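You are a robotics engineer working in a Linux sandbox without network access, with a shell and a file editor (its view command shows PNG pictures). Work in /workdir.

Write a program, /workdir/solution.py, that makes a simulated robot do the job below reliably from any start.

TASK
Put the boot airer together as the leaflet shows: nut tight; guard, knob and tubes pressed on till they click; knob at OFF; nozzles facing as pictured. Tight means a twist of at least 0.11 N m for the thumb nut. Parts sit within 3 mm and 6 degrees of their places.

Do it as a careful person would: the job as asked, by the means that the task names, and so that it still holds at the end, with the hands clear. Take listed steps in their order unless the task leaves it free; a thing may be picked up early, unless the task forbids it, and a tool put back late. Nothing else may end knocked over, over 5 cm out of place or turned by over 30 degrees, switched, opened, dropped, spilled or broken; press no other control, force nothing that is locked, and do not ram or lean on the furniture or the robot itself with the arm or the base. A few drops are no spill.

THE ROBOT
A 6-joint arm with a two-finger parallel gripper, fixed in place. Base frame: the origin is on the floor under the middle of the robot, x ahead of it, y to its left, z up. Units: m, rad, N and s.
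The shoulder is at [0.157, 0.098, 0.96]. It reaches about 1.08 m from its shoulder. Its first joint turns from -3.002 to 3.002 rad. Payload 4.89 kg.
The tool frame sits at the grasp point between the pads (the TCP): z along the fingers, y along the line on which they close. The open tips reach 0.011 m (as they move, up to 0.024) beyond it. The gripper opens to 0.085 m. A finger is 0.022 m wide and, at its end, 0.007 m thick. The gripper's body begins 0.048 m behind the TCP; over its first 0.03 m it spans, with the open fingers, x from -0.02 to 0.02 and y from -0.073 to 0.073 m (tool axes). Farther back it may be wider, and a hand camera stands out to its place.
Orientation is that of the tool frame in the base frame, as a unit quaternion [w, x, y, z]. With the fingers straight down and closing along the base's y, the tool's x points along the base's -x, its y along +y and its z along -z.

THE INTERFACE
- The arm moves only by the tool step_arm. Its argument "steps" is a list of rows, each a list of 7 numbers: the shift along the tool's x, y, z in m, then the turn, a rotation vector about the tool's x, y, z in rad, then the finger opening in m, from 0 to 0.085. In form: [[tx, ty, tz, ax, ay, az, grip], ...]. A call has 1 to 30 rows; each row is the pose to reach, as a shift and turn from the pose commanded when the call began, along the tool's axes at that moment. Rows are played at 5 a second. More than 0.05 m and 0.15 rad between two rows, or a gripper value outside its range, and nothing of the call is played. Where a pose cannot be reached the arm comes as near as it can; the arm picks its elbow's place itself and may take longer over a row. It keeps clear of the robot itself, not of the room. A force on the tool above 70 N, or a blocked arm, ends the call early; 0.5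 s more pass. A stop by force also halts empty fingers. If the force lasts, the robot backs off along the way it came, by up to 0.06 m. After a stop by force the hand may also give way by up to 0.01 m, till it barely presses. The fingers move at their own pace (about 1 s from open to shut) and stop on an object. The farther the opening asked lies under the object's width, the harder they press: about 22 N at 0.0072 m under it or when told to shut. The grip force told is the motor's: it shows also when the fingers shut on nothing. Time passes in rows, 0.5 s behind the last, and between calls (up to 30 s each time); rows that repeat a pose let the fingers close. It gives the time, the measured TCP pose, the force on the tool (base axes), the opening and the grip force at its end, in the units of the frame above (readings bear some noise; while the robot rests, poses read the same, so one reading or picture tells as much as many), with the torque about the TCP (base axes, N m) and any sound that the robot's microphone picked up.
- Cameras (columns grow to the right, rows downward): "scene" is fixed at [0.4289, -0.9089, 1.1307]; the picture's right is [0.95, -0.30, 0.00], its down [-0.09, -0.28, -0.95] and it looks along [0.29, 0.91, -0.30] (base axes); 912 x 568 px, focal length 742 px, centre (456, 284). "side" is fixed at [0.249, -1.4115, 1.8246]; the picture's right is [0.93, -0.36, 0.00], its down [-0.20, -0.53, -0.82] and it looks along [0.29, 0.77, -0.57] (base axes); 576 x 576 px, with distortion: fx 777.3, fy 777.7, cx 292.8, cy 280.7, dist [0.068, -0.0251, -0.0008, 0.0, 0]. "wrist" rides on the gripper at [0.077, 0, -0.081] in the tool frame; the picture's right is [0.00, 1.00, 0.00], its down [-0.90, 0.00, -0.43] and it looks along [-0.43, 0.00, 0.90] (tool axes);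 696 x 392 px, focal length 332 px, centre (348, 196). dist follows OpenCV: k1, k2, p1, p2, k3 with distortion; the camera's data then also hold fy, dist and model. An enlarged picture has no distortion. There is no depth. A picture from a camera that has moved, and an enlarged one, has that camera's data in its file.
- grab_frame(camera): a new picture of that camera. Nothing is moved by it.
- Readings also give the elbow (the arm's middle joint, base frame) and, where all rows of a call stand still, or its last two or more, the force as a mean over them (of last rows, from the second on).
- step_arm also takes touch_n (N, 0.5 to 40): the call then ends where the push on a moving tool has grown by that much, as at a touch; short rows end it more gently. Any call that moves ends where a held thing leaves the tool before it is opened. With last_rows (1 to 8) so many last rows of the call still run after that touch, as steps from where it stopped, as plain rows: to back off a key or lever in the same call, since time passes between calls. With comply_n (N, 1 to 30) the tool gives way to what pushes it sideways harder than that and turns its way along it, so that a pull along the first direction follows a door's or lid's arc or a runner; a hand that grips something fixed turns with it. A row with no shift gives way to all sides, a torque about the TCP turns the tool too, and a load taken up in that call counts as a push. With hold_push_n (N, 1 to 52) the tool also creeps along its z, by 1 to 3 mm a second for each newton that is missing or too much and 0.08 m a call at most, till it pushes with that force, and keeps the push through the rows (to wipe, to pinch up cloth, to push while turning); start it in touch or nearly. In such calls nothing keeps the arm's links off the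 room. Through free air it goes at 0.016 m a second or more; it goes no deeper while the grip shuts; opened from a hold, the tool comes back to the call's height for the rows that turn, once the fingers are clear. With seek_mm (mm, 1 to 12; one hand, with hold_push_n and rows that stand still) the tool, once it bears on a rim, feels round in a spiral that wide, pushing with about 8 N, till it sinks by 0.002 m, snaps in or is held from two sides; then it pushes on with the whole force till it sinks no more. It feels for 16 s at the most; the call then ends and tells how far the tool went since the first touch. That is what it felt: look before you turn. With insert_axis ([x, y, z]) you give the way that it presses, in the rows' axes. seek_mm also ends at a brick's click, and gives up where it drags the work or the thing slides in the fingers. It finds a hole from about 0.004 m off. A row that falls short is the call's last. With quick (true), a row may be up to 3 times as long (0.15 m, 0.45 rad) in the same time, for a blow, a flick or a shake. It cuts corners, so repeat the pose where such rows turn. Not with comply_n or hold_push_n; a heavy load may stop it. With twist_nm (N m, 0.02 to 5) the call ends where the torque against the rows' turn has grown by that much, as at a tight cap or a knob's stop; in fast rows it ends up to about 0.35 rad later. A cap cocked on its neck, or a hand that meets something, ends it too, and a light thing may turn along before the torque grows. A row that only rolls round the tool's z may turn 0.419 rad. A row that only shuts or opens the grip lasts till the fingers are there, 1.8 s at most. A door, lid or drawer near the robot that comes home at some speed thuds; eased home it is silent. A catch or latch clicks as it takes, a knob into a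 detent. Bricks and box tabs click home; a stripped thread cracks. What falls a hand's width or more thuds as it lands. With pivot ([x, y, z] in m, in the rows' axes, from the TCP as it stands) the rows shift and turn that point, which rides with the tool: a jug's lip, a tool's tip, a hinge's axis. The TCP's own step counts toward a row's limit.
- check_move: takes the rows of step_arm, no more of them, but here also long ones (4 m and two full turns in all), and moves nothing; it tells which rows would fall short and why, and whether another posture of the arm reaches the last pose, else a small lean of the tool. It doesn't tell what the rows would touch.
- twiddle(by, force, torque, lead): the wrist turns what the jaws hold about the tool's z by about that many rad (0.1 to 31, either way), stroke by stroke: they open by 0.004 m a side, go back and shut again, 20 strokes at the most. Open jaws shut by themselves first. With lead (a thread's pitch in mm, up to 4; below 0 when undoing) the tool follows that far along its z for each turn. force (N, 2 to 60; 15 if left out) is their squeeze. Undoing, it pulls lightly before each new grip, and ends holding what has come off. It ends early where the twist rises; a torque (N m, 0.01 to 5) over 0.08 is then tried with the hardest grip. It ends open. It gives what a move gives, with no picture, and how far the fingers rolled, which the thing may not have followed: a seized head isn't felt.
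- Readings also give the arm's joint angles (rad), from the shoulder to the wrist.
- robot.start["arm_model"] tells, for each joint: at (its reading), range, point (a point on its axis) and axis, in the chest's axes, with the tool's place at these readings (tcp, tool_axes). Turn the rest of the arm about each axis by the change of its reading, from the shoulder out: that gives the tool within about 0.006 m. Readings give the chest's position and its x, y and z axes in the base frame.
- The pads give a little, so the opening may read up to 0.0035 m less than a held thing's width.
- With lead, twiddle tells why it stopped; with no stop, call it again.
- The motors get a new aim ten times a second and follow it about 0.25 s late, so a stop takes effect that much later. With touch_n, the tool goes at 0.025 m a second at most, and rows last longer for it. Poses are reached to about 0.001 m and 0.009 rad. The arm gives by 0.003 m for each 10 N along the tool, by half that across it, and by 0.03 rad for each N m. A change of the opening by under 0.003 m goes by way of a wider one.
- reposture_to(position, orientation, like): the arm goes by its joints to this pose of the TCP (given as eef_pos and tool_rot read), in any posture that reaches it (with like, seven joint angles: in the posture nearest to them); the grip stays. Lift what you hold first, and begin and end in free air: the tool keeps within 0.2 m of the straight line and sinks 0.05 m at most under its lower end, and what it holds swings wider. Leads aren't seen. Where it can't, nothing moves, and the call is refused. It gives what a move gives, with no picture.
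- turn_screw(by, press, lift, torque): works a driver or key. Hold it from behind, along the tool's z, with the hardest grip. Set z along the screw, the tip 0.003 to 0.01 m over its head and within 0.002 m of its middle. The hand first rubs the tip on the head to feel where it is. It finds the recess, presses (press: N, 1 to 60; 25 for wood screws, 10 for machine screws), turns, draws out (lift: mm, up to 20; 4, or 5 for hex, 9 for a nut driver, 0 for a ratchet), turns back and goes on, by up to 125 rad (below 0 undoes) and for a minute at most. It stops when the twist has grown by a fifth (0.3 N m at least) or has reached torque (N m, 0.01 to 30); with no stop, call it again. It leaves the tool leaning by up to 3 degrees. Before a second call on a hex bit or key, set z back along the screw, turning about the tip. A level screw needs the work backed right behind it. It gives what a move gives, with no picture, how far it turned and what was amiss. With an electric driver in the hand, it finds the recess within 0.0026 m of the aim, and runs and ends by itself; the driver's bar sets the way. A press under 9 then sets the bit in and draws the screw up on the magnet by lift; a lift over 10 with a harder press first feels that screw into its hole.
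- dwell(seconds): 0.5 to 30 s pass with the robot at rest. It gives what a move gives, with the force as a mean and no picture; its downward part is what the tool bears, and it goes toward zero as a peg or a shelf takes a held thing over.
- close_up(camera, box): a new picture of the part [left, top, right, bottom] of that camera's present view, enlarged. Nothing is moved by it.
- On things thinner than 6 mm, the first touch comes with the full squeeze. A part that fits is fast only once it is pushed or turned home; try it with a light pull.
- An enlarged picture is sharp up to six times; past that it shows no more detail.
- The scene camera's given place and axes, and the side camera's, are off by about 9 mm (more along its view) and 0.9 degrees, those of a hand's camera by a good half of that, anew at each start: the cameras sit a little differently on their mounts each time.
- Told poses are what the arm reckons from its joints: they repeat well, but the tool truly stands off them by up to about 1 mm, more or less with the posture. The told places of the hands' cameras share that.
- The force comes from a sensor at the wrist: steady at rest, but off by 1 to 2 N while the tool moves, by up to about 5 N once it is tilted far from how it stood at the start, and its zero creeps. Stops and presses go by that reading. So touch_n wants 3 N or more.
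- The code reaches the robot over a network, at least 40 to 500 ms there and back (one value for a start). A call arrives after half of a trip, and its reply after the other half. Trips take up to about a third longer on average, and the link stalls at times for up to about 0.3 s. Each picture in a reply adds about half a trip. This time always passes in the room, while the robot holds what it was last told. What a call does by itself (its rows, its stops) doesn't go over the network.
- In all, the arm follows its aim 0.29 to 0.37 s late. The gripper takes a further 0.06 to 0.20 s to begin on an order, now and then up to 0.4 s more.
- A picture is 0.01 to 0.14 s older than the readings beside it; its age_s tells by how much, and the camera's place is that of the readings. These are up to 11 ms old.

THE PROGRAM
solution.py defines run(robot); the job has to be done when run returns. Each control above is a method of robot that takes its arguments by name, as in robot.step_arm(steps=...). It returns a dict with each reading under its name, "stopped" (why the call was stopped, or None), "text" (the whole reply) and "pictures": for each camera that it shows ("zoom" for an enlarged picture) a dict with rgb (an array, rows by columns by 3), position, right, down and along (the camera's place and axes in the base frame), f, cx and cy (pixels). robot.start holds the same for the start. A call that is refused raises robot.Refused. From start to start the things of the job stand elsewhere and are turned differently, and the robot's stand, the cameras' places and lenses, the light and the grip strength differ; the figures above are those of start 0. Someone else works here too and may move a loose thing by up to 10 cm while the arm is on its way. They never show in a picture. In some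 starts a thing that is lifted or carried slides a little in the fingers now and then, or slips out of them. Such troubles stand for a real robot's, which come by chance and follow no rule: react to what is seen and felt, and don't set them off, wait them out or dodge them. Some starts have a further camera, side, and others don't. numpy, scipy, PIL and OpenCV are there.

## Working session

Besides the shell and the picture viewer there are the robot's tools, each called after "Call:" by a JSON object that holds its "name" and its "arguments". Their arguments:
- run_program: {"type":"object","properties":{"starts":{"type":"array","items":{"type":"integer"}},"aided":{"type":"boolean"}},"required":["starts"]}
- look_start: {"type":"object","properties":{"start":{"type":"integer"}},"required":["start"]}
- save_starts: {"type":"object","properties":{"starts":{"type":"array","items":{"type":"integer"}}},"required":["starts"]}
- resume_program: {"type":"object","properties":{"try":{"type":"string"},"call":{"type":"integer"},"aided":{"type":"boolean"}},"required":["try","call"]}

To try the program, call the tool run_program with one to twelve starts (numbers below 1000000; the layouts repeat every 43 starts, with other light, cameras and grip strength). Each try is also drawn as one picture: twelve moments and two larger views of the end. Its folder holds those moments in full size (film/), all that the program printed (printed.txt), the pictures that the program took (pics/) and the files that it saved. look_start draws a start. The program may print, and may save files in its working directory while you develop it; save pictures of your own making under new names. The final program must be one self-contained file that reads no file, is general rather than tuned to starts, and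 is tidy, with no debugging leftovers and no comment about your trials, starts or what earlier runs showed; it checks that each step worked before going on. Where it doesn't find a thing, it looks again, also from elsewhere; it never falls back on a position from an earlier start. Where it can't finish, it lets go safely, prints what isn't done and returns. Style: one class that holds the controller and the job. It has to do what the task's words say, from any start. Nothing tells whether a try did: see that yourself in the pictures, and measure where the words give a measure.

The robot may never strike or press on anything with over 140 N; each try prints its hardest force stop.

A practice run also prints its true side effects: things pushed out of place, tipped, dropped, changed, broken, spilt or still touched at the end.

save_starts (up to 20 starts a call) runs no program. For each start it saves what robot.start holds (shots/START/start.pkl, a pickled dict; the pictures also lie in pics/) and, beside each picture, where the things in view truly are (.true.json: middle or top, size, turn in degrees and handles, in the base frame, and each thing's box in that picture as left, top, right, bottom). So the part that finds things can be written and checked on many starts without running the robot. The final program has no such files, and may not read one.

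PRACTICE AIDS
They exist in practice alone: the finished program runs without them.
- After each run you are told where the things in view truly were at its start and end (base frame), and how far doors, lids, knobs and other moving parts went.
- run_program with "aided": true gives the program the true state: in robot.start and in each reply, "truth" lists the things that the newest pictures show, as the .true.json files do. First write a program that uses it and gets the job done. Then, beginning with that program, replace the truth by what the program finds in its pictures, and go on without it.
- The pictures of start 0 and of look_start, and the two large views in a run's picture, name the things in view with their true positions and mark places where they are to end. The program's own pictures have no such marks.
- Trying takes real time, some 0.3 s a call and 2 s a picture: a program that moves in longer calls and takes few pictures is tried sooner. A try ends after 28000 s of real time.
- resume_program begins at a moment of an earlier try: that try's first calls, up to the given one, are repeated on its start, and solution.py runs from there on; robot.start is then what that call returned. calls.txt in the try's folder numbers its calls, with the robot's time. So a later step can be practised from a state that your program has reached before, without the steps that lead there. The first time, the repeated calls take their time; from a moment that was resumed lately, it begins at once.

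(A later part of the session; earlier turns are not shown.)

Call:
{"name": "run_program", "arguments": {"starts": [22,65,67,70,72,87,89,91,92,93,98,104]}}

```text
start 22: the program ran to its end; ended at 924 s after 421 calls; force stops 0; side effects: none; picture: runs/028_start22/film.png
truly, at the start (base frame, m): heater base middle [0.675, 0.023, 0.793], turned -89.0 degrees; fan wheel middle [0.529, 0.129, 0.759], turned 68.0 degrees; air filter middle [0.423, -0.143, 0.758], turned 70.0 degrees; seal ring middle [0.456, 0.328, 0.761], turned -89.0 degrees; boot nozzle middle [0.509, 0.409, 0.779], turned 17.0 degrees; drip collar middle [0.609, 0.468, 0.758], turned -45.0 degrees; seal ring middle [0.469, -0.292, 0.761], turned -89.0 degrees; boot nozzle middle [0.925, -0.28, 0.769], turned -133.0 degrees; drip collar middle [0.446, -0.43, 0.758], turned 119.0 degrees; seal ring middle [0.458, 0.253, 0.761], turned -89.0 degrees; mitten nozzle middle [0.466, 0.51, 0.779], turned -178.0 degrees; seal ring middle [0.468, -0.217, 0.761], turned -89.0 degrees; mitten nozzle middle [0.545, -0.455, 0.779], turned -127.0 degrees; thumb nut middle [0.665, 0.221, 0.755], turned -81.0 degrees; fan guard middle [0.434, 0.052, 0.775], turned 177.0 degrees; timer knob middle [0.5, -0.15, 0.759], turned -143.0 degrees
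truly, at the end (base frame, m): heater base middle [0.675, 0.023, 0.793], turned -89.0 degrees; fan wheel middle [0.634, 0.062, 0.819], turned 77.0 degrees; air filter middle [0.634, 0.062, 0.855], turned 69.0 degrees; seal ring middle [0.657, -0.106, 0.807], turned -59.0 degrees; boot nozzle middle [0.71, 0.085, 0.946], turned -89.0 degrees; drip collar middle [0.727, -0.038, 0.818], turned -45.0 degrees; seal ring middle [0.725, -0.038, 0.807], turned -89.0 degrees; boot nozzle middle [0.712, -0.038, 0.946], turned -89.0 degrees; drip collar middle [0.724, 0.086, 0.818], turned 118.0 degrees; seal ring middle [0.723, 0.086, 0.807], turned -90.0 degrees; mitten nozzle middle [0.653, 0.15, 0.911], turned 91.0 degrees; seal ring middle [0.652, 0.15, 0.807], turned -88.0 degrees; mitten nozzle middle [0.657, -0.106, 0.911], turned 91.0 degrees; fan guard middle [0.634, 0.062, 0.829], turned 177.0 degrees; timer knob middle [0.63, -0.03, 0.813], turned -89.0 degrees; long tube middle [0.726, -0.038, 0.873], turned 134.0 degrees
The boot airer is assembled.

start 65: the program ran to its end; ended at 944 s after 477 calls; force stops 0; side effects: none; picture: runs/028_start65/film.png
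truly, at the start (base frame, m): heater base middle [0.675, 0.023, 0.793], turned -89.0 degrees; fan wheel middle [0.528, 0.129, 0.759], turned 68.0 degrees; air filter middle [0.423, -0.142, 0.758], turned 70.0 degrees; seal ring middle [0.456, 0.328, 0.761], turned -89.0 degrees; boot nozzle middle [0.509, 0.409, 0.779], turned 17.0 degrees; drip collar middle [0.609, 0.469, 0.758], turned -45.0 degrees; seal ring middle [0.469, -0.291, 0.761], turned -89.0 degrees; boot nozzle middle [0.925, -0.28, 0.769], turned -133.0 degrees; drip collar middle [0.446, -0.43, 0.758], turned 119.0 degrees; seal ring middle [0.458, 0.253, 0.761], turned -89.0 degrees; mitten nozzle middle [0.466, 0.51, 0.779], turned -178.0 degrees; seal ring middle [0.468, -0.216, 0.761], turned -89.0 degrees; mitten nozzle middle [0.545, -0.455, 0.779], turned -127.0 degrees; thumb nut middle [0.665, 0.221, 0.755], turned -81.0 degrees; fan guard middle [0.434, 0.052, 0.775], turned 178.0 degrees; timer knob middle [0.5, -0.15, 0.759], turned -143.0 degrees
truly, at the end (base frame, m): heater base middle [0.674, 0.023, 0.793], turned -89.0 degrees; fan wheel middle [0.634, 0.062, 0.819], turned 75.0 degrees; air filter middle [0.634, 0.062, 0.855], turned 69.0 degrees; seal ring middle [0.657, -0.105, 0.807], turned -58.0 degrees; boot nozzle middle [0.709, 0.086, 0.946], turned -89.0 degrees; drip collar middle [0.726, -0.038, 0.818], turned -37.0 degrees; seal ring middle [0.726, -0.037, 0.807], turned -89.0 degrees; boot nozzle middle [0.712, -0.038, 0.946], turned -89.0 degrees; drip collar middle [0.723, 0.086, 0.818], turned 112.0 degrees; seal ring middle [0.724, 0.086, 0.807], turned -89.0 degrees; mitten nozzle middle [0.652, 0.15, 0.911], turned 91.0 degrees; seal ring middle [0.652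, 0.151, 0.807], turned -88.0 degrees; mitten nozzle middle [0.657, -0.106, 0.911], turned 91.0 degrees; thumb nut middle [0.634, 0.062, 0.834], turned -2.0 degrees; fan guard middle [0.634, 0.062, 0.829], turned 173.0 degrees; timer knob middle [0.63, -0.03, 0.813], turned -89.0 degrees
Trying again: a move ended early (stopped in row 7: the held thing left the tool; the commanded pose is now the measured one).
The boot airer is assembled.

start 67: the program ran to its end; ended at 904 s after 387 calls; force stops 0; side effects: none; picture: runs/028_start67/film.png
truly, at the start (base frame, m): heater base middle [0.775, 0.035, 0.793], turned -90.0 degrees; fan wheel middle [0.515, 0.17, 0.759], turned 138.0 degrees; air filter middle [0.634, -0.02, 0.758], turned -22.0 degrees; seal ring middle [0.563, 0.345, 0.761], turned -90.0 degrees; boot nozzle middle [0.634, 0.062, 0.779], turned 111.0 degrees; drip collar middle [0.624, 0.483, 0.758], turned 127.0 degrees; seal ring middle [0.563, -0.275, 0.761], turned -90.0 degrees; boot nozzle middle [0.635, -0.101, 0.779], turned 62.0 degrees; drip collar middle [0.877, -0.35, 0.758], turned -154.0 degrees; seal ring middle [0.563, 0.27, 0.761], turned -90.0 degrees; mitten nozzle middle [0.775, 0.391, 0.789], turned -47.0 degrees; seal ring middle [0.563, -0.2, 0.761], turned -90.0 degrees; mitten nozzle middle [0.688, -0.2, 0.789], turned -90.0 degrees; thumb nut middle [0.503, 0.012, 0.751], turned -9.0 degrees; fan guard middle [0.614, 0.151, 0.775], turned 166.0 degrees; timer knob middle [0.507, -0.108, 0.757], turned 63.0 degrees
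truly, at the end (base frame, m): heater base middle [0.775, 0.035, 0.793], turned -90.0 degrees; fan wheel middle [0.735, 0.076, 0.819], turned 135.0 degrees; air filter middle [0.735, 0.075, 0.855], turned -67.0 degrees; seal ring middle [0.825, -0.026, 0.807], turned -89.0 degrees; boot nozzle middle [0.811, 0.097, 0.946], turned -90.0 degrees; drip collar middle [0.825, -0.027, 0.818], turned 124.0 degrees; seal ring middle [0.825, 0.098, 0.807], turned -90.0 degrees; boot nozzle middle [0.811, -0.026, 0.946], turned -91.0 degrees; drip collar middle [0.825, 0.097, 0.818], turned -145.0 degrees; seal ring middle [0.755, -0.092, 0.807], turned -150.0 degrees; mitten nozzle middle [0.755, 0.163, 0.911], turned -91.0 degrees; seal ring middle [0.755, 0.164, 0.807], turned -90.0 degrees; mitten nozzle middle [0.755, -0.092, 0.911], turned 89.0 degrees; thumb nut middle [0.735, 0.075, 0.834], turned -2.0 degrees; fan guard middle [0.735, 0.075, 0.829], turned 166.0 degrees; timer knob middle [0.729, -0.017, 0.813], turned -91.0 degrees
The boot airer is assembled.

start 70: the program ran to its end; ended at 860 s after 411 calls; force stops 0; side effects: none; picture: runs/028_start70/film.png
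truly, at the start (base frame, m): heater base middle [0.625, 0.035, 0.793], turned -90.0 degrees; fan wheel middle [0.479, 0.088, 0.759], turned 1.0 degrees; air filter middle [0.417, -0.054, 0.758], turned -22.0 degrees; seal ring middle [0.413, 0.345, 0.761], turned -90.0 degrees; boot nozzle middle [0.547, 0.467, 0.779], turned -21.0 degrees; drip collar middle [0.661, 0.387, 0.758], turned -123.0 degrees; seal ring middle [0.413, -0.275, 0.761], turned -90.0 degrees; boot nozzle middle [0.535, -0.377, 0.779], turned -69.0 degrees; drip collar middle [0.431, -0.439, 0.753], turned 14.0 degrees; seal ring middle [0.413, 0.27, 0.761], turned -90.0 degrees; mitten nozzle middle [0.438, 0.427, 0.789], turned 145.0 degrees; seal ring middle [0.413, -0.2, 0.761], turned -90.0 degrees; mitten nozzle middle [0.719, -0.254, 0.789], turned -9.0 degrees; thumb nut middle [0.422, -0.129, 0.755], turned -64.0 degrees; fan guard middle [0.397, 0.077, 0.775], turned 47.0 degrees; timer knob middle [0.355, -0.271, 0.756], turned 166.0 degrees
truly, at the end (base frame, m): heater base middle [0.625, 0.035, 0.793], turned -90.0 degrees; fan wheel middle [0.585, 0.075, 0.819], turned 0.0 degrees; air filter middle [0.586, 0.075, 0.855], turned -22.0 degrees; seal ring middle [0.674, -0.027, 0.807], turned -90.0 degrees; boot nozzle middle [0.661, -0.027, 0.946], turned -90.0 degrees; drip collar middle [0.675, 0.097, 0.818], turned -73.0 degrees; seal ring middle [0.605, -0.093, 0.807], turned -149.0 degrees; boot nozzle middle [0.661, 0.097, 0.946], turned -89.0 degrees; drip collar middle [0.675, -0.027, 0.818], turned -78.0 degrees; seal ring middle [0.674, 0.097, 0.807], turned -90.0 degrees; mitten nozzle middle [0.606, -0.093, 0.911], turned 90.0 degrees; seal ring middle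 [0.605, 0.164, 0.807], turned -120.0 degrees; mitten nozzle middle [0.605, 0.163, 0.911], turned -91.0 degrees; thumb nut middle [0.585, 0.075, 0.834], turned -62.0 degrees; fan guard middle [0.585, 0.075, 0.829], turned 47.0 degrees; timer knob middle [0.579, -0.017, 0.813], turned -90.0 degrees
The boot airer is assembled.

start 72: the program ran to its end; ended at 1061 s after 428 calls; force stops 0; side effects: none; picture: runs/028_start72/film.png
truly, at the start (base frame, m): heater base middle [0.775, 0.035, 0.793], turned -90.0 degrees; fan wheel middle [0.523, 0.104, 0.759], turned 74.0 degrees; air filter middle [0.611, -0.132, 0.758], turned 100.0 degrees; seal ring middle [0.563, 0.345, 0.761], turned -90.0 degrees; boot nozzle middle [0.717, 0.464, 0.779], turned -50.0 degrees; drip collar middle [0.54, 0.432, 0.758], turned 152.0 degrees; seal ring middle [0.563, -0.275, 0.761], turned -90.0 degrees; boot nozzle middle [0.58, -0.47, 0.757], turned -141.0 degrees; drip collar middle [0.861, -0.315, 0.758], turned 83.0 degrees; seal ring middle [0.563, 0.27, 0.761], turned -90.0 degrees; mitten nozzle middle [0.877, 0.308, 0.789], turned -3.0 degrees; seal ring middle [0.563, -0.2, 0.761], turned -90.0 degrees; mitten nozzle middle [0.624, -0.357, 0.789], turned -2.0 degrees; thumb nut middle [0.626, 0.333, 0.755], turned 132.0 degrees; fan guard middle [0.587, -0.034, 0.775], turned -4.0 degrees; timer knob middle [0.505, -0.057, 0.756], turned -111.0 degrees
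truly, at the end (base frame, m): heater base middle [0.775, 0.036, 0.793], turned -90.0 degrees; fan wheel middle [0.735, 0.075, 0.819], turned 74.0 degrees; air filter middle [0.703, 0.04, 0.83], turned -53.0 degrees; seal ring middle [0.563, 0.345, 0.761], turned -90.0 degrees; boot nozzle middle [0.717, 0.464, 0.779], turned -50.0 degrees; drip collar middle [0.54, 0.432, 0.758], turned 152.0 degrees; seal ring middle [0.563, -0.275, 0.761], turned -90.0 degrees; boot nozzle middle [0.58, -0.47, 0.757], turned -141.0 degrees; drip collar middle [0.861, -0.315, 0.758], turned 83.0 degrees; seal ring middle [0.563, 0.27, 0.761], turned -90.0 degrees; mitten nozzle middle [0.877, 0.308, 0.789], turned -3.0 degrees; seal ring middle [0.563, -0.2, 0.761], turned -90.0 degrees; mitten nozzle middle [0.624, -0.357, 0.789], turned -2.0 degrees; thumb nut middle [0.735, 0.076, 0.834], turned 140.0 degrees; fan guard middle [0.735, 0.076, 0.829], turned -5.0 degrees; timer knob middle [0.729, -0.016, 0.813], turned -90.0 degrees
Trying again: a move ended early (stopped in row 10: the held thing left the tool; the commanded pose is now the measured one).
Trying again: the air filter is not where it was.
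Trying again: the air filter was missed.
Trying again: the air filter is not on its seat.
Trying again: the air filter is not where it was.
Trying again: the air filter is not where it was.
Trying again: the fingers met something at the air filter.
Trying again: the air filter was missed.
Trying again: the air filter was missed.
Trying again: the air filter is not on its seat.
Trying again: the air filter is not on its seat.
Stopped: the air filter could not be fitted.
Not fitted: 1 air filter, 4 seal ring, 2 short tube, 2 long tube, 2 drip collar, 2 mitten nozzle, 2 boot nozzle.

start 87: the program ran to its end; ended at 775 s after 363 calls; force stops 0; side effects: none; picture: runs/028_start87/film.png
truly, at the start (base frame, m): heater base middle [0.624, 0.045, 0.793], turned -89.0 degrees; fan wheel middle [0.42, 0.214, 0.759], turned 102.0 degrees; air filter middle [0.43, -0.066, 0.758], turned -84.0 degrees; seal ring middle [0.407, 0.351, 0.761], turned -89.0 degrees; boot nozzle middle [0.572, 0.489, 0.779], turned 73.0 degrees; drip collar middle [0.62, 0.321, 0.758], turned 125.0 degrees; seal ring middle [0.417, -0.269, 0.761], turned -89.0 degrees; boot nozzle middle [0.396, -0.14, 0.779], turned 86.0 degrees; drip collar middle [0.498, -0.17, 0.758], turned 121.0 degrees; seal ring middle [0.408, 0.276, 0.761], turned -89.0 degrees; mitten nozzle middle [0.589, 0.238, 0.789], turned -174.0 degrees; seal ring middle [0.416, -0.194, 0.761], turned -89.0 degrees; mitten nozzle middle [0.552, -0.342, 0.789], turned -44.0 degrees; thumb nut middle [0.609, 0.419, 0.755], turned -68.0 degrees; fan guard middle [0.378, 0.028, 0.775], turned 67.0 degrees; timer knob middle [0.355, -0.066, 0.755], turned -144.0 degrees
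truly, at the end (base frame, m): heater base middle [0.624, 0.045, 0.793], turned -89.0 degrees; fan wheel middle [0.583, 0.085, 0.819], turned 106.0 degrees; air filter middle [0.584, 0.084, 0.855], turned -113.0 degrees; seal ring middle [0.602, 0.173, 0.807], turned -119.0 degrees; boot nozzle middle [0.659, 0.107, 0.946], turned -89.0 degrees; drip collar middle [0.674, -0.016, 0.818], turned -151.0 degrees; seal ring middle [0.673, 0.107, 0.807], turned -89.0 degrees; boot nozzle middle [0.661, -0.017, 0.946], turned -89.0 degrees; drip collar middle [0.672, 0.108, 0.818], turned 121.0 degrees; seal ring middle [0.606, -0.084, 0.807], turned 3.0 degrees; mitten nozzle middle [0.606, -0.084, 0.911], turned 91.0 degrees; seal ring middle [0.675, -0.016, 0.807], turned -29.0 degrees; mitten nozzle middle [0.602, 0.172, 0.911], turned -89.0 degrees; thumb nut middle [0.583, 0.084, 0.834], turned -34.0 degrees; fan guard middle [0.583, 0.084, 0.829], turned 67.0 degrees; timer knob middle [0.579, -0.008, 0.813], turned -89.0 degrees
The boot airer is assembled.

start 89: the program ran to its end; ended at 863 s after 420 calls; force stops 0; side effects: none; picture: runs/028_start89/film.png
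truly, at the start (base frame, m): heater base middle [0.784, 0.144, 0.793], turned -90.0 degrees; fan wheel middle [0.585, 0.31, 0.759], turned -83.0 degrees; air filter middle [0.646, -0.036, 0.758], turned 41.0 degrees; seal ring middle [0.569, 0.453, 0.761], turned -90.0 degrees; boot nozzle middle [0.726, 0.512, 0.779], turned -22.0 degrees; drip collar middle [0.64, 0.621, 0.753], turned 37.0 degrees; seal ring middle [0.574, -0.167, 0.761], turned -90.0 degrees; boot nozzle middle [0.704, -0.301, 0.779], turned 9.0 degrees; drip collar middle [0.547, -0.252, 0.758], turned -69.0 degrees; seal ring middle [0.57, 0.378, 0.761], turned -90.0 degrees; mitten nozzle middle [0.755, 0.352, 0.789], turned -167.0 degrees; seal ring middle [0.573, -0.092, 0.761], turned -90.0 degrees; mitten nozzle middle [0.863, -0.22, 0.789], turned -18.0 degrees; thumb nut middle [0.541, 0.534, 0.755], turned 146.0 degrees; fan guard middle [0.556, 0.227, 0.775], turned 112.0 degrees; timer knob middle [0.535, 0.044, 0.759], turned -9.0 degrees
truly, at the end (base frame, m): heater base middle [0.783, 0.144, 0.793], turned -90.0 degrees; fan wheel middle [0.743, 0.184, 0.819], turned -90.0 degrees; air filter middle [0.744, 0.184, 0.855], turned 32.0 degrees; seal ring middle [0.762, 0.273, 0.807], turned -90.0 degrees; boot nozzle middle [0.819, 0.207, 0.946], turned -89.0 degrees; drip collar middle [0.833, 0.082, 0.818], turned -54.0 degrees; seal ring middle [0.764, 0.015, 0.807], turned -150.0 degrees; boot nozzle middle [0.82, 0.083, 0.946], turned -90.0 degrees; drip collar middle [0.833, 0.206, 0.818], turned -69.0 degrees; seal ring middle [0.834, 0.083, 0.807], turned -93.0 degrees; mitten nozzle middle [0.765, 0.016, 0.911], turned 90.0 degrees; seal ring middle [0.833,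 0.207, 0.807], turned -90.0 degrees; mitten nozzle middle [0.763, 0.272, 0.911], turned -90.0 degrees; thumb nut middle [0.743, 0.184, 0.834], turned 168.0 degrees; fan guard middle [0.743, 0.184, 0.829], turned 86.0 degrees; timer knob middle [0.738, 0.092, 0.813], turned -89.0 degrees
Trying again: a move ended early (stopped in row 11: the held thing left the tool; the commanded pose is now the measured one).
The boot airer is assembled.

start 91: the program ran to its end; ended at 1403 s after 586 calls; force stops 0; side effects: none; picture: runs/028_start91/film.png
truly, at the start (base frame, m): heater base middle [0.625, -0.015, 0.793], turned -90.0 degrees; fan wheel middle [0.628, 0.309, 0.759], turned 84.0 degrees; air filter middle [0.417, -0.08, 0.758], turned 163.0 degrees; seal ring middle [0.413, 0.295, 0.761], turned -90.0 degrees; boot nozzle middle [0.55, 0.191, 0.779], turned 111.0 degrees; drip collar middle [0.378, 0.406, 0.758], turned -12.0 degrees; seal ring middle [0.413, -0.325, 0.761], turned -90.0 degrees; boot nozzle middle [0.72, -0.239, 0.779], turned -8.0 degrees; drip collar middle [0.546, -0.438, 0.758], turned -13.0 degrees; seal ring middle [0.413, 0.22, 0.761], turned -90.0 degrees; mitten nozzle middle [0.719, 0.215, 0.789], turned -91.0 degrees; seal ring middle [0.413, -0.25, 0.761], turned -90.0 degrees; mitten nozzle middle [0.496, -0.254, 0.789], turned -113.0 degrees; thumb nut middle [0.49, 0.246, 0.755], turned 163.0 degrees; fan guard middle [0.48, 0.044, 0.775], turned -172.0 degrees; timer knob middle [0.375, -0.192, 0.759], turned 9.0 degrees
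truly, at the end (base frame, m): heater base middle [0.625, -0.015, 0.793], turned -90.0 degrees; fan wheel middle [0.585, 0.025, 0.819], turned 90.0 degrees; air filter middle [0.585, 0.025, 0.855], turned 164.0 degrees; seal ring middle [0.605, 0.113, 0.807], turned -92.0 degrees; boot nozzle middle [0.661, -0.077, 0.946], turned -90.0 degrees; drip collar middle [0.676, 0.048, 0.818], turned -18.0 degrees; seal ring middle [0.675, 0.048, 0.807], turned -64.0 degrees; boot nozzle middle [0.661, 0.047, 0.946], turned -90.0 degrees; drip collar middle [0.675, -0.077, 0.818], turned -15.0 degrees; seal ring middle [0.604, -0.143, 0.807], turned -29.0 degrees; mitten nozzle middle [0.605, -0.143, 0.911], turned -90.0 degrees; seal ring middle [0.675, -0.076, 0.807], turned -90.0 degrees; mitten nozzle middle [0.605, 0.114, 0.911], turned -89.0 degrees; thumb nut middle [0.585, 0.025, 0.834], turned 161.0 degrees; fan guard middle [0.585, 0.025, 0.829], turned -172.0 degrees; timer knob middle [0.579, -0.067, 0.813], turned -89.0 degrees
Trying again: the seal ring is not where it was.
Trying again: the seal ring is not where it was.
Trying again: the seal ring is not where it was.
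Trying again: the seal ring is stuck.
Trying again: a move ended early (stopped in row 13: the held thing left the tool; the commanded pose is now the measured one).
The boot airer is assembled.

start 92: the program ran to its end; ended at 1048 s after 488 calls; force stops 0; side effects: none; picture: runs/028_start92/film.png
truly, at the start (base frame, m): heater base middle [0.725, 0.185, 0.793], turned -90.0 degrees; fan wheel middle [0.59, 0.253, 0.759], turned 164.0 degrees; air filter middle [0.505, 0.122, 0.758], turned 23.0 degrees; seal ring middle [0.513, 0.495, 0.761], turned -90.0 degrees; boot nozzle middle [0.612, 0.653, 0.769], turned 40.0 degrees; drip collar middle [0.526, 0.605, 0.758], turned 2.0 degrees; seal ring middle [0.513, -0.125, 0.761], turned -90.0 degrees; boot nozzle middle [0.537, 0.044, 0.779], turned -76.0 degrees; drip collar middle [0.759, -0.207, 0.758], turned 75.0 degrees; seal ring middle [0.513, 0.42, 0.761], turned -90.0 degrees; mitten nozzle middle [0.656, 0.555, 0.789], turned 119.0 degrees; seal ring middle [0.513, -0.05, 0.761], turned -90.0 degrees; mitten nozzle middle [0.903, -0.187, 0.755], turned -85.0 degrees; thumb nut middle [0.697, 0.444, 0.755], turned -179.0 degrees; fan guard middle [0.478, 0.23, 0.775], turned -4.0 degrees; timer knob middle [0.83, -0.066, 0.759], turned -16.0 degrees
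truly, at the end (base frame, m): heater base middle [0.725, 0.185, 0.793], turned -90.0 degrees; fan wheel middle [0.685, 0.225, 0.819], turned 163.0 degrees; air filter middle [0.685, 0.224, 0.855], turned 54.0 degrees; seal ring middle [0.705, 0.057, 0.807], turned -88.0 degrees; boot nozzle middle [0.761, 0.247, 0.946], turned -90.0 degrees; drip collar middle [0.775, 0.247, 0.818], turned 3.0 degrees; seal ring middle [0.774, 0.248, 0.807], turned -90.0 degrees; boot nozzle middle [0.761, 0.124, 0.946], turned -90.0 degrees; drip collar middle [0.775, 0.123, 0.818], turned 69.0 degrees; seal ring middle [0.704, 0.313, 0.807], turned -89.0 degrees; mitten nozzle middle [0.705, 0.057, 0.911], turned -89.0 degrees; seal ring middle [0.775, 0.124, 0.807], turned -91.0 degrees; mitten nozzle middle [0.704, 0.313, 0.911], turned -90.0 degrees; thumb nut middle [0.685, 0.225, 0.834], turned -157.0 degrees; fan guard middle [0.685, 0.225, 0.829], turned -4.0 degrees; timer knob middle [0.679, 0.133, 0.813], turned -89.0 degrees
Trying again: the fingers met something at the mitten nozzle.
Trying again: a move ended early (stopped in row 13: the held thing left the tool; the commanded pose is now the measured one).
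The boot airer is assembled.

start 93: the program ran to its end; ended at 1321 s after 615 calls; force stops 0; side effects: none; picture: runs/028_start93/film.png
truly, at the start (base frame, m): heater base middle [0.727, 0.19, 0.793], turned -90.0 degrees; fan wheel middle [0.594, 0.434, 0.759], turned 0.0 degrees; air filter middle [0.524, 0.026, 0.758], turned -99.0 degrees; seal ring middle [0.514, 0.499, 0.761], turned -90.0 degrees; boot nozzle middle [0.686, 0.413, 0.779], turned 174.0 degrees; drip collar middle [0.694, 0.622, 0.758], turned -167.0 degrees; seal ring middle [0.516, -0.121, 0.761], turned -90.0 degrees; boot nozzle middle [0.832, -0.181, 0.779], turned -28.0 degrees; drip collar middle [0.51, -0.279, 0.754], turned -4.0 degrees; seal ring middle [0.514, 0.424, 0.761], turned -90.0 degrees; mitten nozzle middle [0.578, 0.656, 0.779], turned 110.0 degrees; seal ring middle [0.516, -0.046, 0.761], turned -90.0 degrees; mitten nozzle middle [0.696, -0.066, 0.789], turned 109.0 degrees; thumb nut middle [0.466, 0.46, 0.755], turned -66.0 degrees; fan guard middle [0.566, 0.152, 0.775], turned -118.0 degrees; timer knob middle [0.672, -0.187, 0.759], turned -36.0 degrees
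truly, at the end (base frame, m): heater base middle [0.727, 0.19, 0.793], turned -90.0 degrees; fan wheel middle [0.687, 0.23, 0.819], turned 0.0 degrees; air filter middle [0.687, 0.229, 0.855], turned -99.0 degrees; seal ring middle [0.708, 0.063, 0.807], turned -61.0 degrees; boot nozzle middle [0.763, 0.252, 0.946], turned -87.0 degrees; drip collar middle [0.777, 0.253, 0.818], turned 122.0 degrees; seal ring middle [0.707, 0.318, 0.807], turned -91.0 degrees; boot nozzle middle [0.764, 0.129, 0.946], turned -90.0 degrees; drip collar middle [0.777, 0.128, 0.818], turned -40.0 degrees; seal ring middle [0.777, 0.129, 0.807], turned -90.0 degrees; mitten nozzle middle [0.706, 0.318, 0.911], turned 90.0 degrees; seal ring middle [0.777, 0.253, 0.807], turned -83.0 degrees; mitten nozzle middle [0.708, 0.062, 0.911], turned 90.0 degrees; thumb nut middle [0.687, 0.23, 0.834], turned -21.0 degrees; fan guard middle [0.687, 0.23, 0.829], turned -118.0 degrees; timer knob middle [0.681, 0.138, 0.813], turned -90.0 degrees
Trying again: a move ended early (stopped in row 7: the held thing left the tool; the commanded pose is now the measured one).
Trying again: a move ended early (stopped in row 12: the held thing left the tool; the commanded pose is now the measured one).
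Trying again: the drip collar slipped from the fingers.
Trying again: a move ended early (stopped in row 14: the held thing left the tool; the commanded pose is now the measured one).
Trying again: a mitten nozzle was not found.
Trying again: the boot nozzle is not where it was.
The boot airer is assembled.

start 98: the program ran to its end; ended at 889 s after 391 calls; force stops 0; side effects: none; picture: runs/028_start98/film.png
truly, at the start (base frame, m): heater base middle [0.776, 0.032, 0.793], turned -89.0 degrees; fan wheel middle [0.627, 0.164, 0.759], turned -89.0 degrees; air filter middle [0.549, -0.067, 0.758], turned 169.0 degrees; seal ring middle [0.558, 0.338, 0.761], turned -89.0 degrees; boot nozzle middle [0.711, 0.322, 0.779], turned -133.0 degrees; drip collar middle [0.818, 0.437, 0.758], turned 18.0 degrees; seal ring middle [0.571, -0.282, 0.761], turned -89.0 degrees; boot nozzle middle [0.879, -0.284, 0.779], turned 158.0 degrees; drip collar middle [0.775, -0.179, 0.758], turned 101.0 degrees; seal ring middle [0.56, 0.263, 0.761], turned -89.0 degrees; mitten nozzle middle [0.618, 0.25, 0.789], turned -4.0 degrees; seal ring middle [0.569, -0.207, 0.761], turned -89.0 degrees; mitten nozzle middle [0.806, -0.389, 0.789], turned 128.0 degrees; thumb nut middle [0.529, 0.444, 0.755], turned 1.0 degrees; fan guard middle [0.603, 0.068, 0.775], turned 12.0 degrees; timer knob middle [0.693, -0.37, 0.759], turned -15.0 degrees
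truly, at the end (base frame, m): heater base middle [0.776, 0.032, 0.793], turned -89.0 degrees; fan wheel middle [0.735, 0.071, 0.819], turned -89.0 degrees; air filter middle [0.735, 0.071, 0.855], turned 169.0 degrees; seal ring middle [0.827, -0.029, 0.807], turned -89.0 degrees; boot nozzle middle [0.811, 0.095, 0.946], turned -89.0 degrees; drip collar middle [0.825, 0.096, 0.818], turned 15.0 degrees; seal ring middle [0.758, -0.096, 0.807], turned -119.0 degrees; boot nozzle middle [0.813, -0.029, 0.946], turned -89.0 degrees; drip collar middle [0.827, -0.029, 0.818], turned -6.0 degrees; seal ring middle [0.824, 0.096, 0.807], turned -88.0 degrees; mitten nozzle middle [0.754, 0.159, 0.911], turned -89.0 degrees; seal ring middle [0.753, 0.159, 0.807], turned -88.0 degrees; mitten nozzle middle [0.759, -0.097, 0.911], turned 91.0 degrees; thumb nut middle [0.735, 0.071, 0.834], turned 7.0 degrees; fan guard middle [0.735, 0.071, 0.829], turned 12.0 degrees; timer knob middle [0.731, -0.021, 0.813], turned -89.0 degrees
The boot airer is assembled.

start 104: the program ran to its end; ended at 971 s after 396 calls; force stops 0; side effects: none; picture: runs/028_start104/film.png
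truly, at the start (base frame, m): heater base middle [0.725, 0.135, 0.793], turned -90.0 degrees; fan wheel middle [0.503, 0.272, 0.759], turned -148.0 degrees; air filter middle [0.511, 0.088, 0.758], turned 47.0 degrees; seal ring middle [0.513, 0.445, 0.761], turned -90.0 degrees; boot nozzle middle [0.63, 0.475, 0.779], turned 12.0 degrees; drip collar middle [0.522, 0.522, 0.758], turned 119.0 degrees; seal ring middle [0.513, -0.175, 0.761], turned -90.0 degrees; boot nozzle middle [0.622, -0.375, 0.757], turned -97.0 degrees; drip collar middle [0.473, -0.011, 0.758], turned 8.0 degrees; seal ring middle [0.513, 0.37, 0.761], turned -90.0 degrees; mitten nozzle middle [0.554, 0.678, 0.755], turned 40.0 degrees; seal ring middle [0.513, -0.1, 0.761], turned -90.0 degrees; mitten nozzle middle [0.57, -0.239, 0.789], turned -38.0 degrees; thumb nut middle [0.731, 0.329, 0.755], turned -62.0 degrees; fan guard middle [0.548, 0.19, 0.775], turned -90.0 degrees; timer knob middle [0.557, -0.043, 0.759], turned -43.0 degrees
truly, at the end (base frame, m): heater base middle [0.725, 0.135, 0.793], turned -90.0 degrees; fan wheel middle [0.685, 0.175, 0.819], turned -159.0 degrees; air filter middle [0.685, 0.175, 0.855], turned 47.0 degrees; seal ring middle [0.704, 0.263, 0.807], turned -90.0 degrees; boot nozzle middle [0.761, 0.197, 0.946], turned -90.0 degrees; drip collar middle [0.775, 0.197, 0.818], turned 124.0 degrees; seal ring middle [0.775, 0.074, 0.807], turned -90.0 degrees; boot nozzle middle [0.76, 0.073, 0.946], turned -90.0 degrees; drip collar middle [0.775, 0.074, 0.818], turned 11.0 degrees; seal ring middle [0.705, 0.008, 0.807], turned -91.0 degrees; mitten nozzle middle [0.705, 0.264, 0.911], turned -90.0 degrees; seal ring middle [0.775, 0.197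, 0.807], turned -91.0 degrees; mitten nozzle middle [0.705, 0.007, 0.911], turned -90.0 degrees; thumb nut middle [0.685, 0.175, 0.834], turned 13.0 degrees; fan guard middle [0.685, 0.175, 0.829], turned -91.0 degrees; timer knob middle [0.679, 0.083, 0.813], turned -89.0 degrees
The boot airer is assembled.
```

```bash
cd /workdir; cat dev/lg.sh; for s in 65 89 92 93; do echo == $s; grep -B3 -A3 -E "left the tool|SETBACK" runs/028_start$s/log.txt | grep -v found | cut -c1-170; done
```

```text
#!/bin/bash
# usage: lg.sh run_dir  -> compact log
grep -v -E " twiddle | found (long|short|boot|mitten|drip|air|fan|timer|thumb)" $1/log.txt | sed 's/the force on the tool changed by as much as was asked; the commanded pose now lies on the row.s line, as far along as the tool got/touch/; s/; the commanded pose is now the measured one//' | cut -c1-220
== 65
627 #79 plan long tube 0.0 (0, 0.0, 0, 46) ((50, 62), 0)
629 #80   inspect 0.8 [0.5 -0.7 -0.0 | 0.0 -0.0 0.0] [-229.4 387.0 -0.0 | 0.0 -0.0 0.0]
635 #80   grip [-0.2 -0.2 -0.5 | -0.3 0.2 -0.4] 0.0316 20.2 [-0.6, -0.1, 0.3]
639 #80     stopped in row 7: the held thing left the tool; the commanded pose is now the measured one None [0.8, -0.5, -0.8]
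639 #80 SETBACK a move ended early (stopped in row 7: the held thing left the tool; the commanded pose is now the measured one)
675 #90 base 0.53 [-0.2 0.6 0.0 | 0.0 0.0 -0.0]
== 89
295 #25 plan fan guard 0.0 (0, 0.0, 0, 74) ((-40, 40), 0)
297 #26   inspect 0.95 [0.0 0.0 -1.2 | -0.1 -0.2 0.0] [-226.9 84.0 -1.2 | -0.1 -0.2 0.0]
303 #26   grip [-0.3 0.3 -0.5 | -0.1 0.2 0.2] 0.06 42.3 [-0.6, 0.0, 2.7]
308 #26     stopped in row 11: the held thing left the tool; the commanded pose is now the measured one thud [0.5, 0.2, 0.9]
308 #26 SETBACK a move ended early (stopped in row 11: the held thing left the tool; the commanded pose is now the measured one)
339 #36 base 0.55 [-0.2 -0.1 0.0 | 0.0 0.0 0.1]
== 92
781 #97 plan mitten nozzle 13.5 (1, 270.0, -60, 64) ((-20, 128), 90)
783 #98   inspect 1.0 [-0.2 -0.2 -0.0 | 0.5 -0.1 0.5] [-135.3 13.0 21.8 | 85.2 -60.4 -50.0]
786 #98     stopped in row 3: the force on the tool changed by as much as was asked; the commanded pose now lies on the row's line, as far along as the tool got None [-1.
788 #98 SETBACK the fingers met something at the mitten nozzle
823 #108 base 0.45 [-0.3 0.1 0.0 | 0.0 0.0 -0.1]
--
902 #116 plan boot nozzle 12.1 (3, -90.0, 60, 75) ((50, -62), 0)
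905 #117   inspect 0.99 [0.0 -0.1 0.2 | 0.0 0.1 -0.0] [-143.9 -93.7 19.4 | -93.5 -18.5 17.5]
911 #117   grip [-0.2 -0.1 -0.6 | 0.1 0.5 0.3] 0.0611 21.5 [0.3, -0.2, 1.3]
917 #117     stopped in row 13: the held thing left the tool; the commanded pose is now the measured one thud [0.2, -0.8, -0.1]
917 #117 SETBACK a move ended early (stopped in row 13: the held thing left the tool; the commanded pose is now the measured one)
950 #127 base 0.47 [-0.2 0.1 0.0 | 0.0 0.0 -0.1]
== 93
114 #22 plan thumb nut 0.0 (0, 0.0, 0, 38) ((-40, 40), 0)
120 #23   inspect 0.73 [0.1 -0.1 -0.6 | -0.7 0.3 -0.0] [-260.2 270.8 -0.6 | -0.7 0.3 -0.0]
127 #23   grip [-0.2 0.5 -0.2 | 0.2 0.2 -0.2] 0.0231 19.1 [-0.2, -0.8, 0.5]
132 #23     stopped in row 7: the held thing left the tool; the commanded pose is now the measured one None [1.5, -1.2, 0.0]
132 #23 SETBACK a move ended early (stopped in row 7: the held thing left the tool; the commanded pose is now the measured one)
164 #33 base 0.54 [0.3 0.1 0.0 | 0.0 0.0 -0.1]
--
724 #94 plan drip collar 0.6 (0, 0.0, 0, 72) ((50, -62), 0)
726 #95   inspect 0.82 [-0.1 0.0 -0.1 | -0.2 0.2 0.0] [-219.8 -467.8 -2.7 | 9.7 -9.7 86.7]
732 #95   grip [-0.2 0.1 0.0 | 0.3 0.2 -0.1] 0.0588 19.4 [-0.2, -0.4, 0.9]
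738 #95     stopped in row 12: the held thing left the tool; the commanded pose is now the measured one thud [0.4, 1.6, -0.5]
738 #95 SETBACK a move ended early (stopped in row 12: the held thing left the tool; the commanded pose is now the measured one)
768 #105 base 0.52 [0.0 0.2 0.0 | 0.0 0.0 -0.1]
--
845 #113 plan drip collar 0.1 (0, 0.0, 0, 72) ((50, 62), 0)
846 #114   inspect 0.97 [0.0 0.1 -0.5 | 0.5 -0.7 -0.0] [-32.0 432.1 -0.5 | 0.5 -0.7 -0.0]
853 #114   grip [0.4 0.3 0.0 | 0.4 -0.1 -0.2] 0.0571 16.4 [-0.4, 0.1, 0.7]
856 #114     stopped in row 8: the held thing left the tool; the commanded pose is now the measured one None [0.0, -0.2, 0.5]
856 #114 SETBACK the drip collar slipped from the fingers
895 #124 base 0.54 [0.0 -0.2 0.0 | 0.0 0.0 -0.0]
--
983 #135 plan mitten nozzle 1.6 (0, 180.0, 0, 32) ((-20, 128), 90)
985 #136   inspect 0.85 [-0.3 -0.2 -1.0 | 0.2 -0.1 -0.2] [-148.5 466.9 -11.0 | 0.2 0.1 110.3]
991 #136   grip [-0.5 0.2 0.2 | -0.1 -0.1 -0.4] 0.0181 13.9 [0.1, 0.2, 0.6]
997 #136     stopped in row 14: the held thing left the tool; the commanded pose is now the measured one thud [-0.1, -0.6, 0.6]
997 #136 SETBACK a move ended early (stopped in row 14: the held thing left the tool; the commanded pose is now the measured one)
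1033 #146 base 0.51 [0.1 0.1 0.0 | 0.0 0.0 -0.0]
1082 #156 base 0.5 [0.1 -0.1 0.0 | 0.0 0.0 -0.0]
--
1240 #173     stopped in row 13: the force on the tool changed by as much as was asked; the commanded pose now lies on the row's line, as far along as the tool got None [
1244 #173 plan boot nozzle 11.7 (2, 90.0, 40, 75) ((50, 62), 0)
1245 #174   inspect 0.18 [15.8 -13.6 -2.6 | -8.8 -14.9 -0.0] [-137.3 -8.8 5.3 | 28.0 -58.2 -45.6]
1245 #174 SETBACK the boot nozzle is not where it was
1276 #184 base 0.48 [0.1 0.1 0.0 | 0.0 0.0 -0.0]
1276 #184 plan boot nozzle 14.4 (3, -90.0, -50, 75) ((50, 62), 0)
```

```bash
cd /workdir; grep -v -E "found (fan|long|short|boot|mitten|drip|seal|timer|thumb)| base " runs/028_start72/log.txt | sed -n '/plan air/,$p' | cut -c1-160
```

```text
358 #32 plan air filter 0.4 (0, 0.0, 0, 66) ((-40, 40), 0)
360 #33   inspect 0.74 [-0.5 0.3 -0.2 | 0.4 0.2 0.0] [-164.3 -166.7 -0.2 | 0.4 0.2 0.0]
360 #33 plan air filter 0.4 (0, 0.0, 0, 66) ((-40, 40), 0)
363 #34   inspect 0.78 [0.1 -0.2 -0.6 | -0.1 0.0 0.0] [-164.1 -167.0 -0.6 | -0.1 0.0 0.0]
369 #34   grip [-0.4 0.3 0.3 | 0.0 -0.2 0.2] 0.0516 40.0 [-0.5, -0.6, -0.2]
374 #34     stopped in row 10: the held thing left the tool; the commanded pose is now the measured one None [-1.1, -0.7, -0.7]
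374 #34 SETBACK a move ended early (stopped in row 10: the held thing left the tool; the commanded pose is now the measured one)
405 #44 found air filter 0.6 [-39.8 40.1 88.9 | -4.2 0.8 0.2]
405 #45   seated 0.0 [0.0 0.0 0.0 | -0.0 -0.0 -0.0]
423 #46   seated 0.62 [-2.7 1.8 -3.4 | 2.9 3.7 -0.3]
426 #47   seated 0.55 [-0.4 0.3 -7.4 | 0.8 6.1 -0.1]
426 #47 plan air filter 2.8 (0, 195.0, 0, 66) ((-40, 40), 165)
429 #48   inspect 0.71 [0.6 3.6 3.8 | 31.4 10.7 -0.8] [-41.1 36.7 93.4 | -3.8 47.3 166.8]
429 #48 plan air filter 4.2 (0, 330.0, 10, 66) ((-40, 40), 30)
435 #49   inspect 0.5 [-0.4 0.9 -2.5 | 1.5 -0.6 0.0] [-40.1 35.8 91.1 | -23.8 -26.6 -85.7]
435 #49 SETBACK the air filter is not where it was
469 #59 found air filter 0.61 [-40.1 40.1 89.1 | -4.2 1.8 0.2]
469 #60   seated 0.0 [0.0 0.0 0.0 | -0.0 -0.0 0.0]
488 #61   seated 0.61 [-2.4 1.7 -3.3 | 1.5 3.6 -0.1]
492 #62   seated 0.57 [-0.4 0.2 -7.2 | -0.3 5.4 -0.1]
492 #62 plan air filter 2.9 (0, 180.0, 0, 66) ((-40, 40), 180)
495 #63   inspect 0.68 [0.7 3.3 3.1 | 29.4 5.7 -0.3] [-40.6 36.9 93.0 | 1.7 -44.6 -170.3]
495 #63 plan air filter 4.6 (0, 15.0, 10, 66) ((-40, 40), 345)
500 #64   inspect 0.53 [-4.7 0.7 -2.4 | -0.4 33.6 -0.2] [-40.1 39.9 88.6 | 2.9 3.7 -85.9]
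500 #64 plan air filter 3.5 (0, 285.0, 0, 66) ((-40, 40), 75)
504 #65   inspect 0.52 [-0.0 0.5 0.6 | 1.9 0.9 0.0] [-40.2 40.3 89.3 | 6.2 1.6 0.1]
512 #65     stopped in row 2: the held thing left the tool; the commanded pose is now the measured one None [-1.2, 0.1, -0.8]
512 #65   grip [0.7 -2.8 -7.5 | 1.2 -0.2 0.3] 0.0445 0.1 [-1.2, 0.1, -0.8]
515 #65 SETBACK the air filter was missed
545 #75 found air filter 0.6 [-39.8 40.1 88.8 | -2.8 0.8 0.3]
545 #76   seated 0.0 [-0.0 0.0 0.0 | -0.0 0.0 0.0]
569 #77   seated 0.59 [-0.8 1.0 -6.2 | 4.3 6.2 0.0]
573 #78   seated 0.54 [0.0 0.4 -7.9 | 1.6 4.6 -0.1]
573 #78 SETBACK the air filter is not on its seat
603 #88 found air filter 0.61 [-39.7 40.2 89.0 | -3.6 0.8 0.3]
603 #89   seated 0.0 [0.0 0.0 0.0 | -0.0 0.0 -0.0]
624 #90   seated 0.6 [-1.5 1.2 -4.7 | 4.0 4.2 -0.2]
628 #91   seated 0.57 [-0.3 0.1 -7.4 | 0.1 6.0 -0.1]
628 #91 plan air filter 2.5 (0, 180.0, 0, 66) ((-40, 40), 180)
631 #92   inspect 0.69 [1.4 3.5 2.0 | 30.0 0.6 -2.3] [-41.4 36.6 91.8 | 8.3 46.4 172.6]
631 #92 plan air filter 4.8 (0, 330.0, 10, 66) ((-40, 40), 30)
637 #93   inspect 0.53 [-0.4 -0.3 -2.7 | -6.4 -0.6 -0.0] [-41.9 35.6 89.3 | -32.0 -17.2 -99.4]
637 #93 plan air filter 5.0 (0, 0.0, 0, 66) ((-40, 40), 0)
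641 #94   inspect 0.44 [0.4 1.0 -0.3 | 5.0 -4.5 -4.2] [-41.2 34.8 89.2 | -31.8 -29.7 -111.1]
641 #94 SETBACK the air filter is not where it was
679 #104 found air filter 0.63 [-39.8 40.2 88.5 | -2.9 0.6 0.3]
679 #105   seated 0.0 [-0.0 0.0 0.0 | -0.0 -0.0 0.0]
698 #106   seated 0.61 [-2.4 1.8 -3.3 | 1.5 3.2 -0.1]
702 #107   seated 0.57 [-0.3 0.1 -7.7 | -2.0 3.3 -0.1]
702 #107 plan air filter 3.3 (0, 45.0, 0, 66) ((-40, 40), 315)
706 #108   inspect 0.67 [-2.6 -0.3 5.3 | 2.6 0.0 -0.0] [-42.6 40.0 94.7 | 0.6 3.3 -0.2]
706 #108 plan air filter 3.2 (0, 345.0, 0, 66) ((-40, 40), 15)
710 #109   inspect 0.57 [3.3 4.8 -5.7 | 29.8 -2.6 1.0] [-39.6 44.9 88.9 | 30.4 0.7 0.1]
710 #109 plan air filter 5.0 (0, 15.0, 10, 66) ((-40, 40), 345)
717 #110   inspect 0.43 [0.0 -0.5 -0.8 | -0.7 -1.7 -0.0] [-39.1 45.3 88.2 | 25.0 -25.5 88.4]
717 #110 SETBACK the air filter is not where it was
748 #120 found air filter 0.56 [-39.7 40.2 88.7 | 0.7 1.9 -0.1]
748 #121   seated 0.0 [0.0 0.0 0.0 | -0.0 -0.0 -0.0]
767 #122   seated 0.61 [-1.6 1.3 -4.6 | 3.6 4.2 -0.1]
770 #123   seated 0.56 [-0.5 0.2 -7.1 | -0.5 5.8 0.0]
770 #123 plan air filter 3.9 (0, 240.0, 0, 66) ((-40, 40), 120)
775 #124   inspect 0.68 [2.6 1.3 5.0 | 0.2 3.9 0.1] [-42.4 38.8 95.2 | -2.9 -0.4 -174.8]
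775 #124 plan air filter 2.7 (0, 15.0, 0, 66) ((-40, 40), 345)
779 #125   inspect 0.56 [2.3 1.6 -5.8 | 3.1 4.1 -0.0] [-40.3 40.3 89.3 | 2.8 6.0 -0.1]
779 #125 plan air filter 4.2 (0, 150.0, 0, 66) ((-40, 40), 210)
784 #126   inspect 0.52 [3.2 -6.4 -4.7 | -26.8 -21.3 4.4] [-41.0 47.6 85.1 | 29.4 -45.0 150.0]
784 #126 plan air filter 8.1 (0, 180.0, -20, 66) ((-40, 40), 180)
788 #127   inspect 0.51 [0.6 0.3 -0.0 | 0.6 -1.8 -0.0] [-41.4 48.0 85.4 | 39.9 -26.0 106.9]
792 #127     stopped in row 6: the force on the tool changed by as much as was asked; the commanded pose now lies on the row's line, as far along as the tool go
794 #127 SETBACK the fingers met something at the air filter
824 #137 found air filter 0.6 [-39.9 40.1 88.9 | -3.0 1.8 0.2]
824 #138   seated 0.0 [-0.0 0.0 0.0 | -0.0 -0.0 0.0]
845 #139   seated 0.6 [-1.4 1.3 -5.1 | 4.0 4.6 -0.2]
849 #140   seated 0.55 [-0.1 0.3 -7.7 | -1.8 4.0 -0.1]
849 #140 plan air filter 3.3 (0, 60.0, 0, 66) ((-40, 40), 300)
853 #141   inspect 0.64 [-2.9 -1.3 5.3 | 1.8 -1.3 -0.1] [-42.7 39.2 94.9 | -0.0 2.7 -0.2]
853 #141 plan air filter 3.1 (0, 15.0, -10, 66) ((-40, 40), 345)
857 #142   inspect 0.52 [2.6 0.7 -5.2 | -0.0 4.2 -0.1] [-40.3 40.0 89.6 | -0.1 6.9 -0.1]
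857 #142 plan air filter 3.4 (0, 165.0, 0, 66) ((-40, 40), 195)
862 #143   inspect 0.55 [-0.2 -0.1 -0.2 | 1.9 1.3 -0.0] [-40.2 40.1 89.3 | -8.8 -3.0 -179.1]
868 #143   grip [0.3 -0.4 0.1 | -0.0 -0.2 -0.0] 0.0592 40.6 [0.5, 0.5, 0.5]
871 #143 SETBACK the air filter was missed
900 #153 found air filter 0.63 [-39.9 40.1 89.2 | -3.8 1.4 0.2]
900 #154   seated 0.0 [0.0 0.0 0.0 | -0.0 -0.0 -0.0]
919 #155   seated 0.61 [-2.7 2.0 -2.8 | 1.2 2.3 -0.2]
922 #156   seated 0.57 [-0.2 0.3 -7.5 | 0.1 5.4 -0.1]
922 #156 plan air filter 3.0 (0, 165.0, 0, 66) ((-40, 40), 195)
926 #157   inspect 0.65 [1.1 -2.7 5.0 | -2.6 5.1 -0.0] [-40.9 43.0 94.7 | 0.6 -4.0 178.8]
926 #157 plan air filter 3.6 (0, 75.0, 10, 66) ((-40, 40), 285)
932 #158   inspect 0.64 [1.0 -1.5 -3.7 | 15.8 -2.5 -0.5] [-39.9 41.6 90.9 | 18.4 -2.1 -0.6]
932 #158 plan air filter 3.6 (0, 270.0, 0, 66) ((-40, 40), 90)
937 #159   inspect 0.55 [-1.9 0.0 -1.2 | 3.7 17.2 -0.2] [-40.1 40.2 89.1 | 4.0 1.6 83.3]
937 #159 plan air filter 2.6 (0, 0.0, 0, 66) ((-40, 40), 0)
940 #160   inspect 0.54 [-0.1 0.0 0.1 | 0.0 1.8 0.0] [-40.2 40.2 89.3 | 1.8 5.4 0.1]
948 #160   grip [-0.1 0.5 -0.6 | 0.1 -0.1 0.3] 0.0595 40.8 [0.4, 0.7, 0.7]
950 #160 SETBACK the air filter was missed
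980 #170 found air filter 0.62 [-39.9 40.1 89.1 | -3.6 -0.0 0.2]
980 #171   seated 0.4 [-0.4 -0.5 -6.5 | -3.6 5.3 -0.3]
1002 #172   seated 0.58 [-2.1 1.6 -4.1 | 3.1 4.4 -0.2]
1005 #173   seated 0.53 [-0.1 0.3 -7.9 | -2.1 2.4 -0.1]
1005 #173 SETBACK the air filter is not on its seat
1035 #183 found air filter 0.62 [-39.9 40.1 89.2 | -3.2 1.1 0.4]
1035 #184   seated 0.0 [0.0 -0.0 0.0 | 0.0 -0.0 0.0]
1054 #185   seated 0.6 [-2.2 1.9 -3.9 | 2.4 4.0 -0.2]
1058 #186   seated 0.52 [-0.0 0.4 -8.0 | 0.8 5.3 -0.2]
1058 #186 SETBACK the air filter is not on its seat
```

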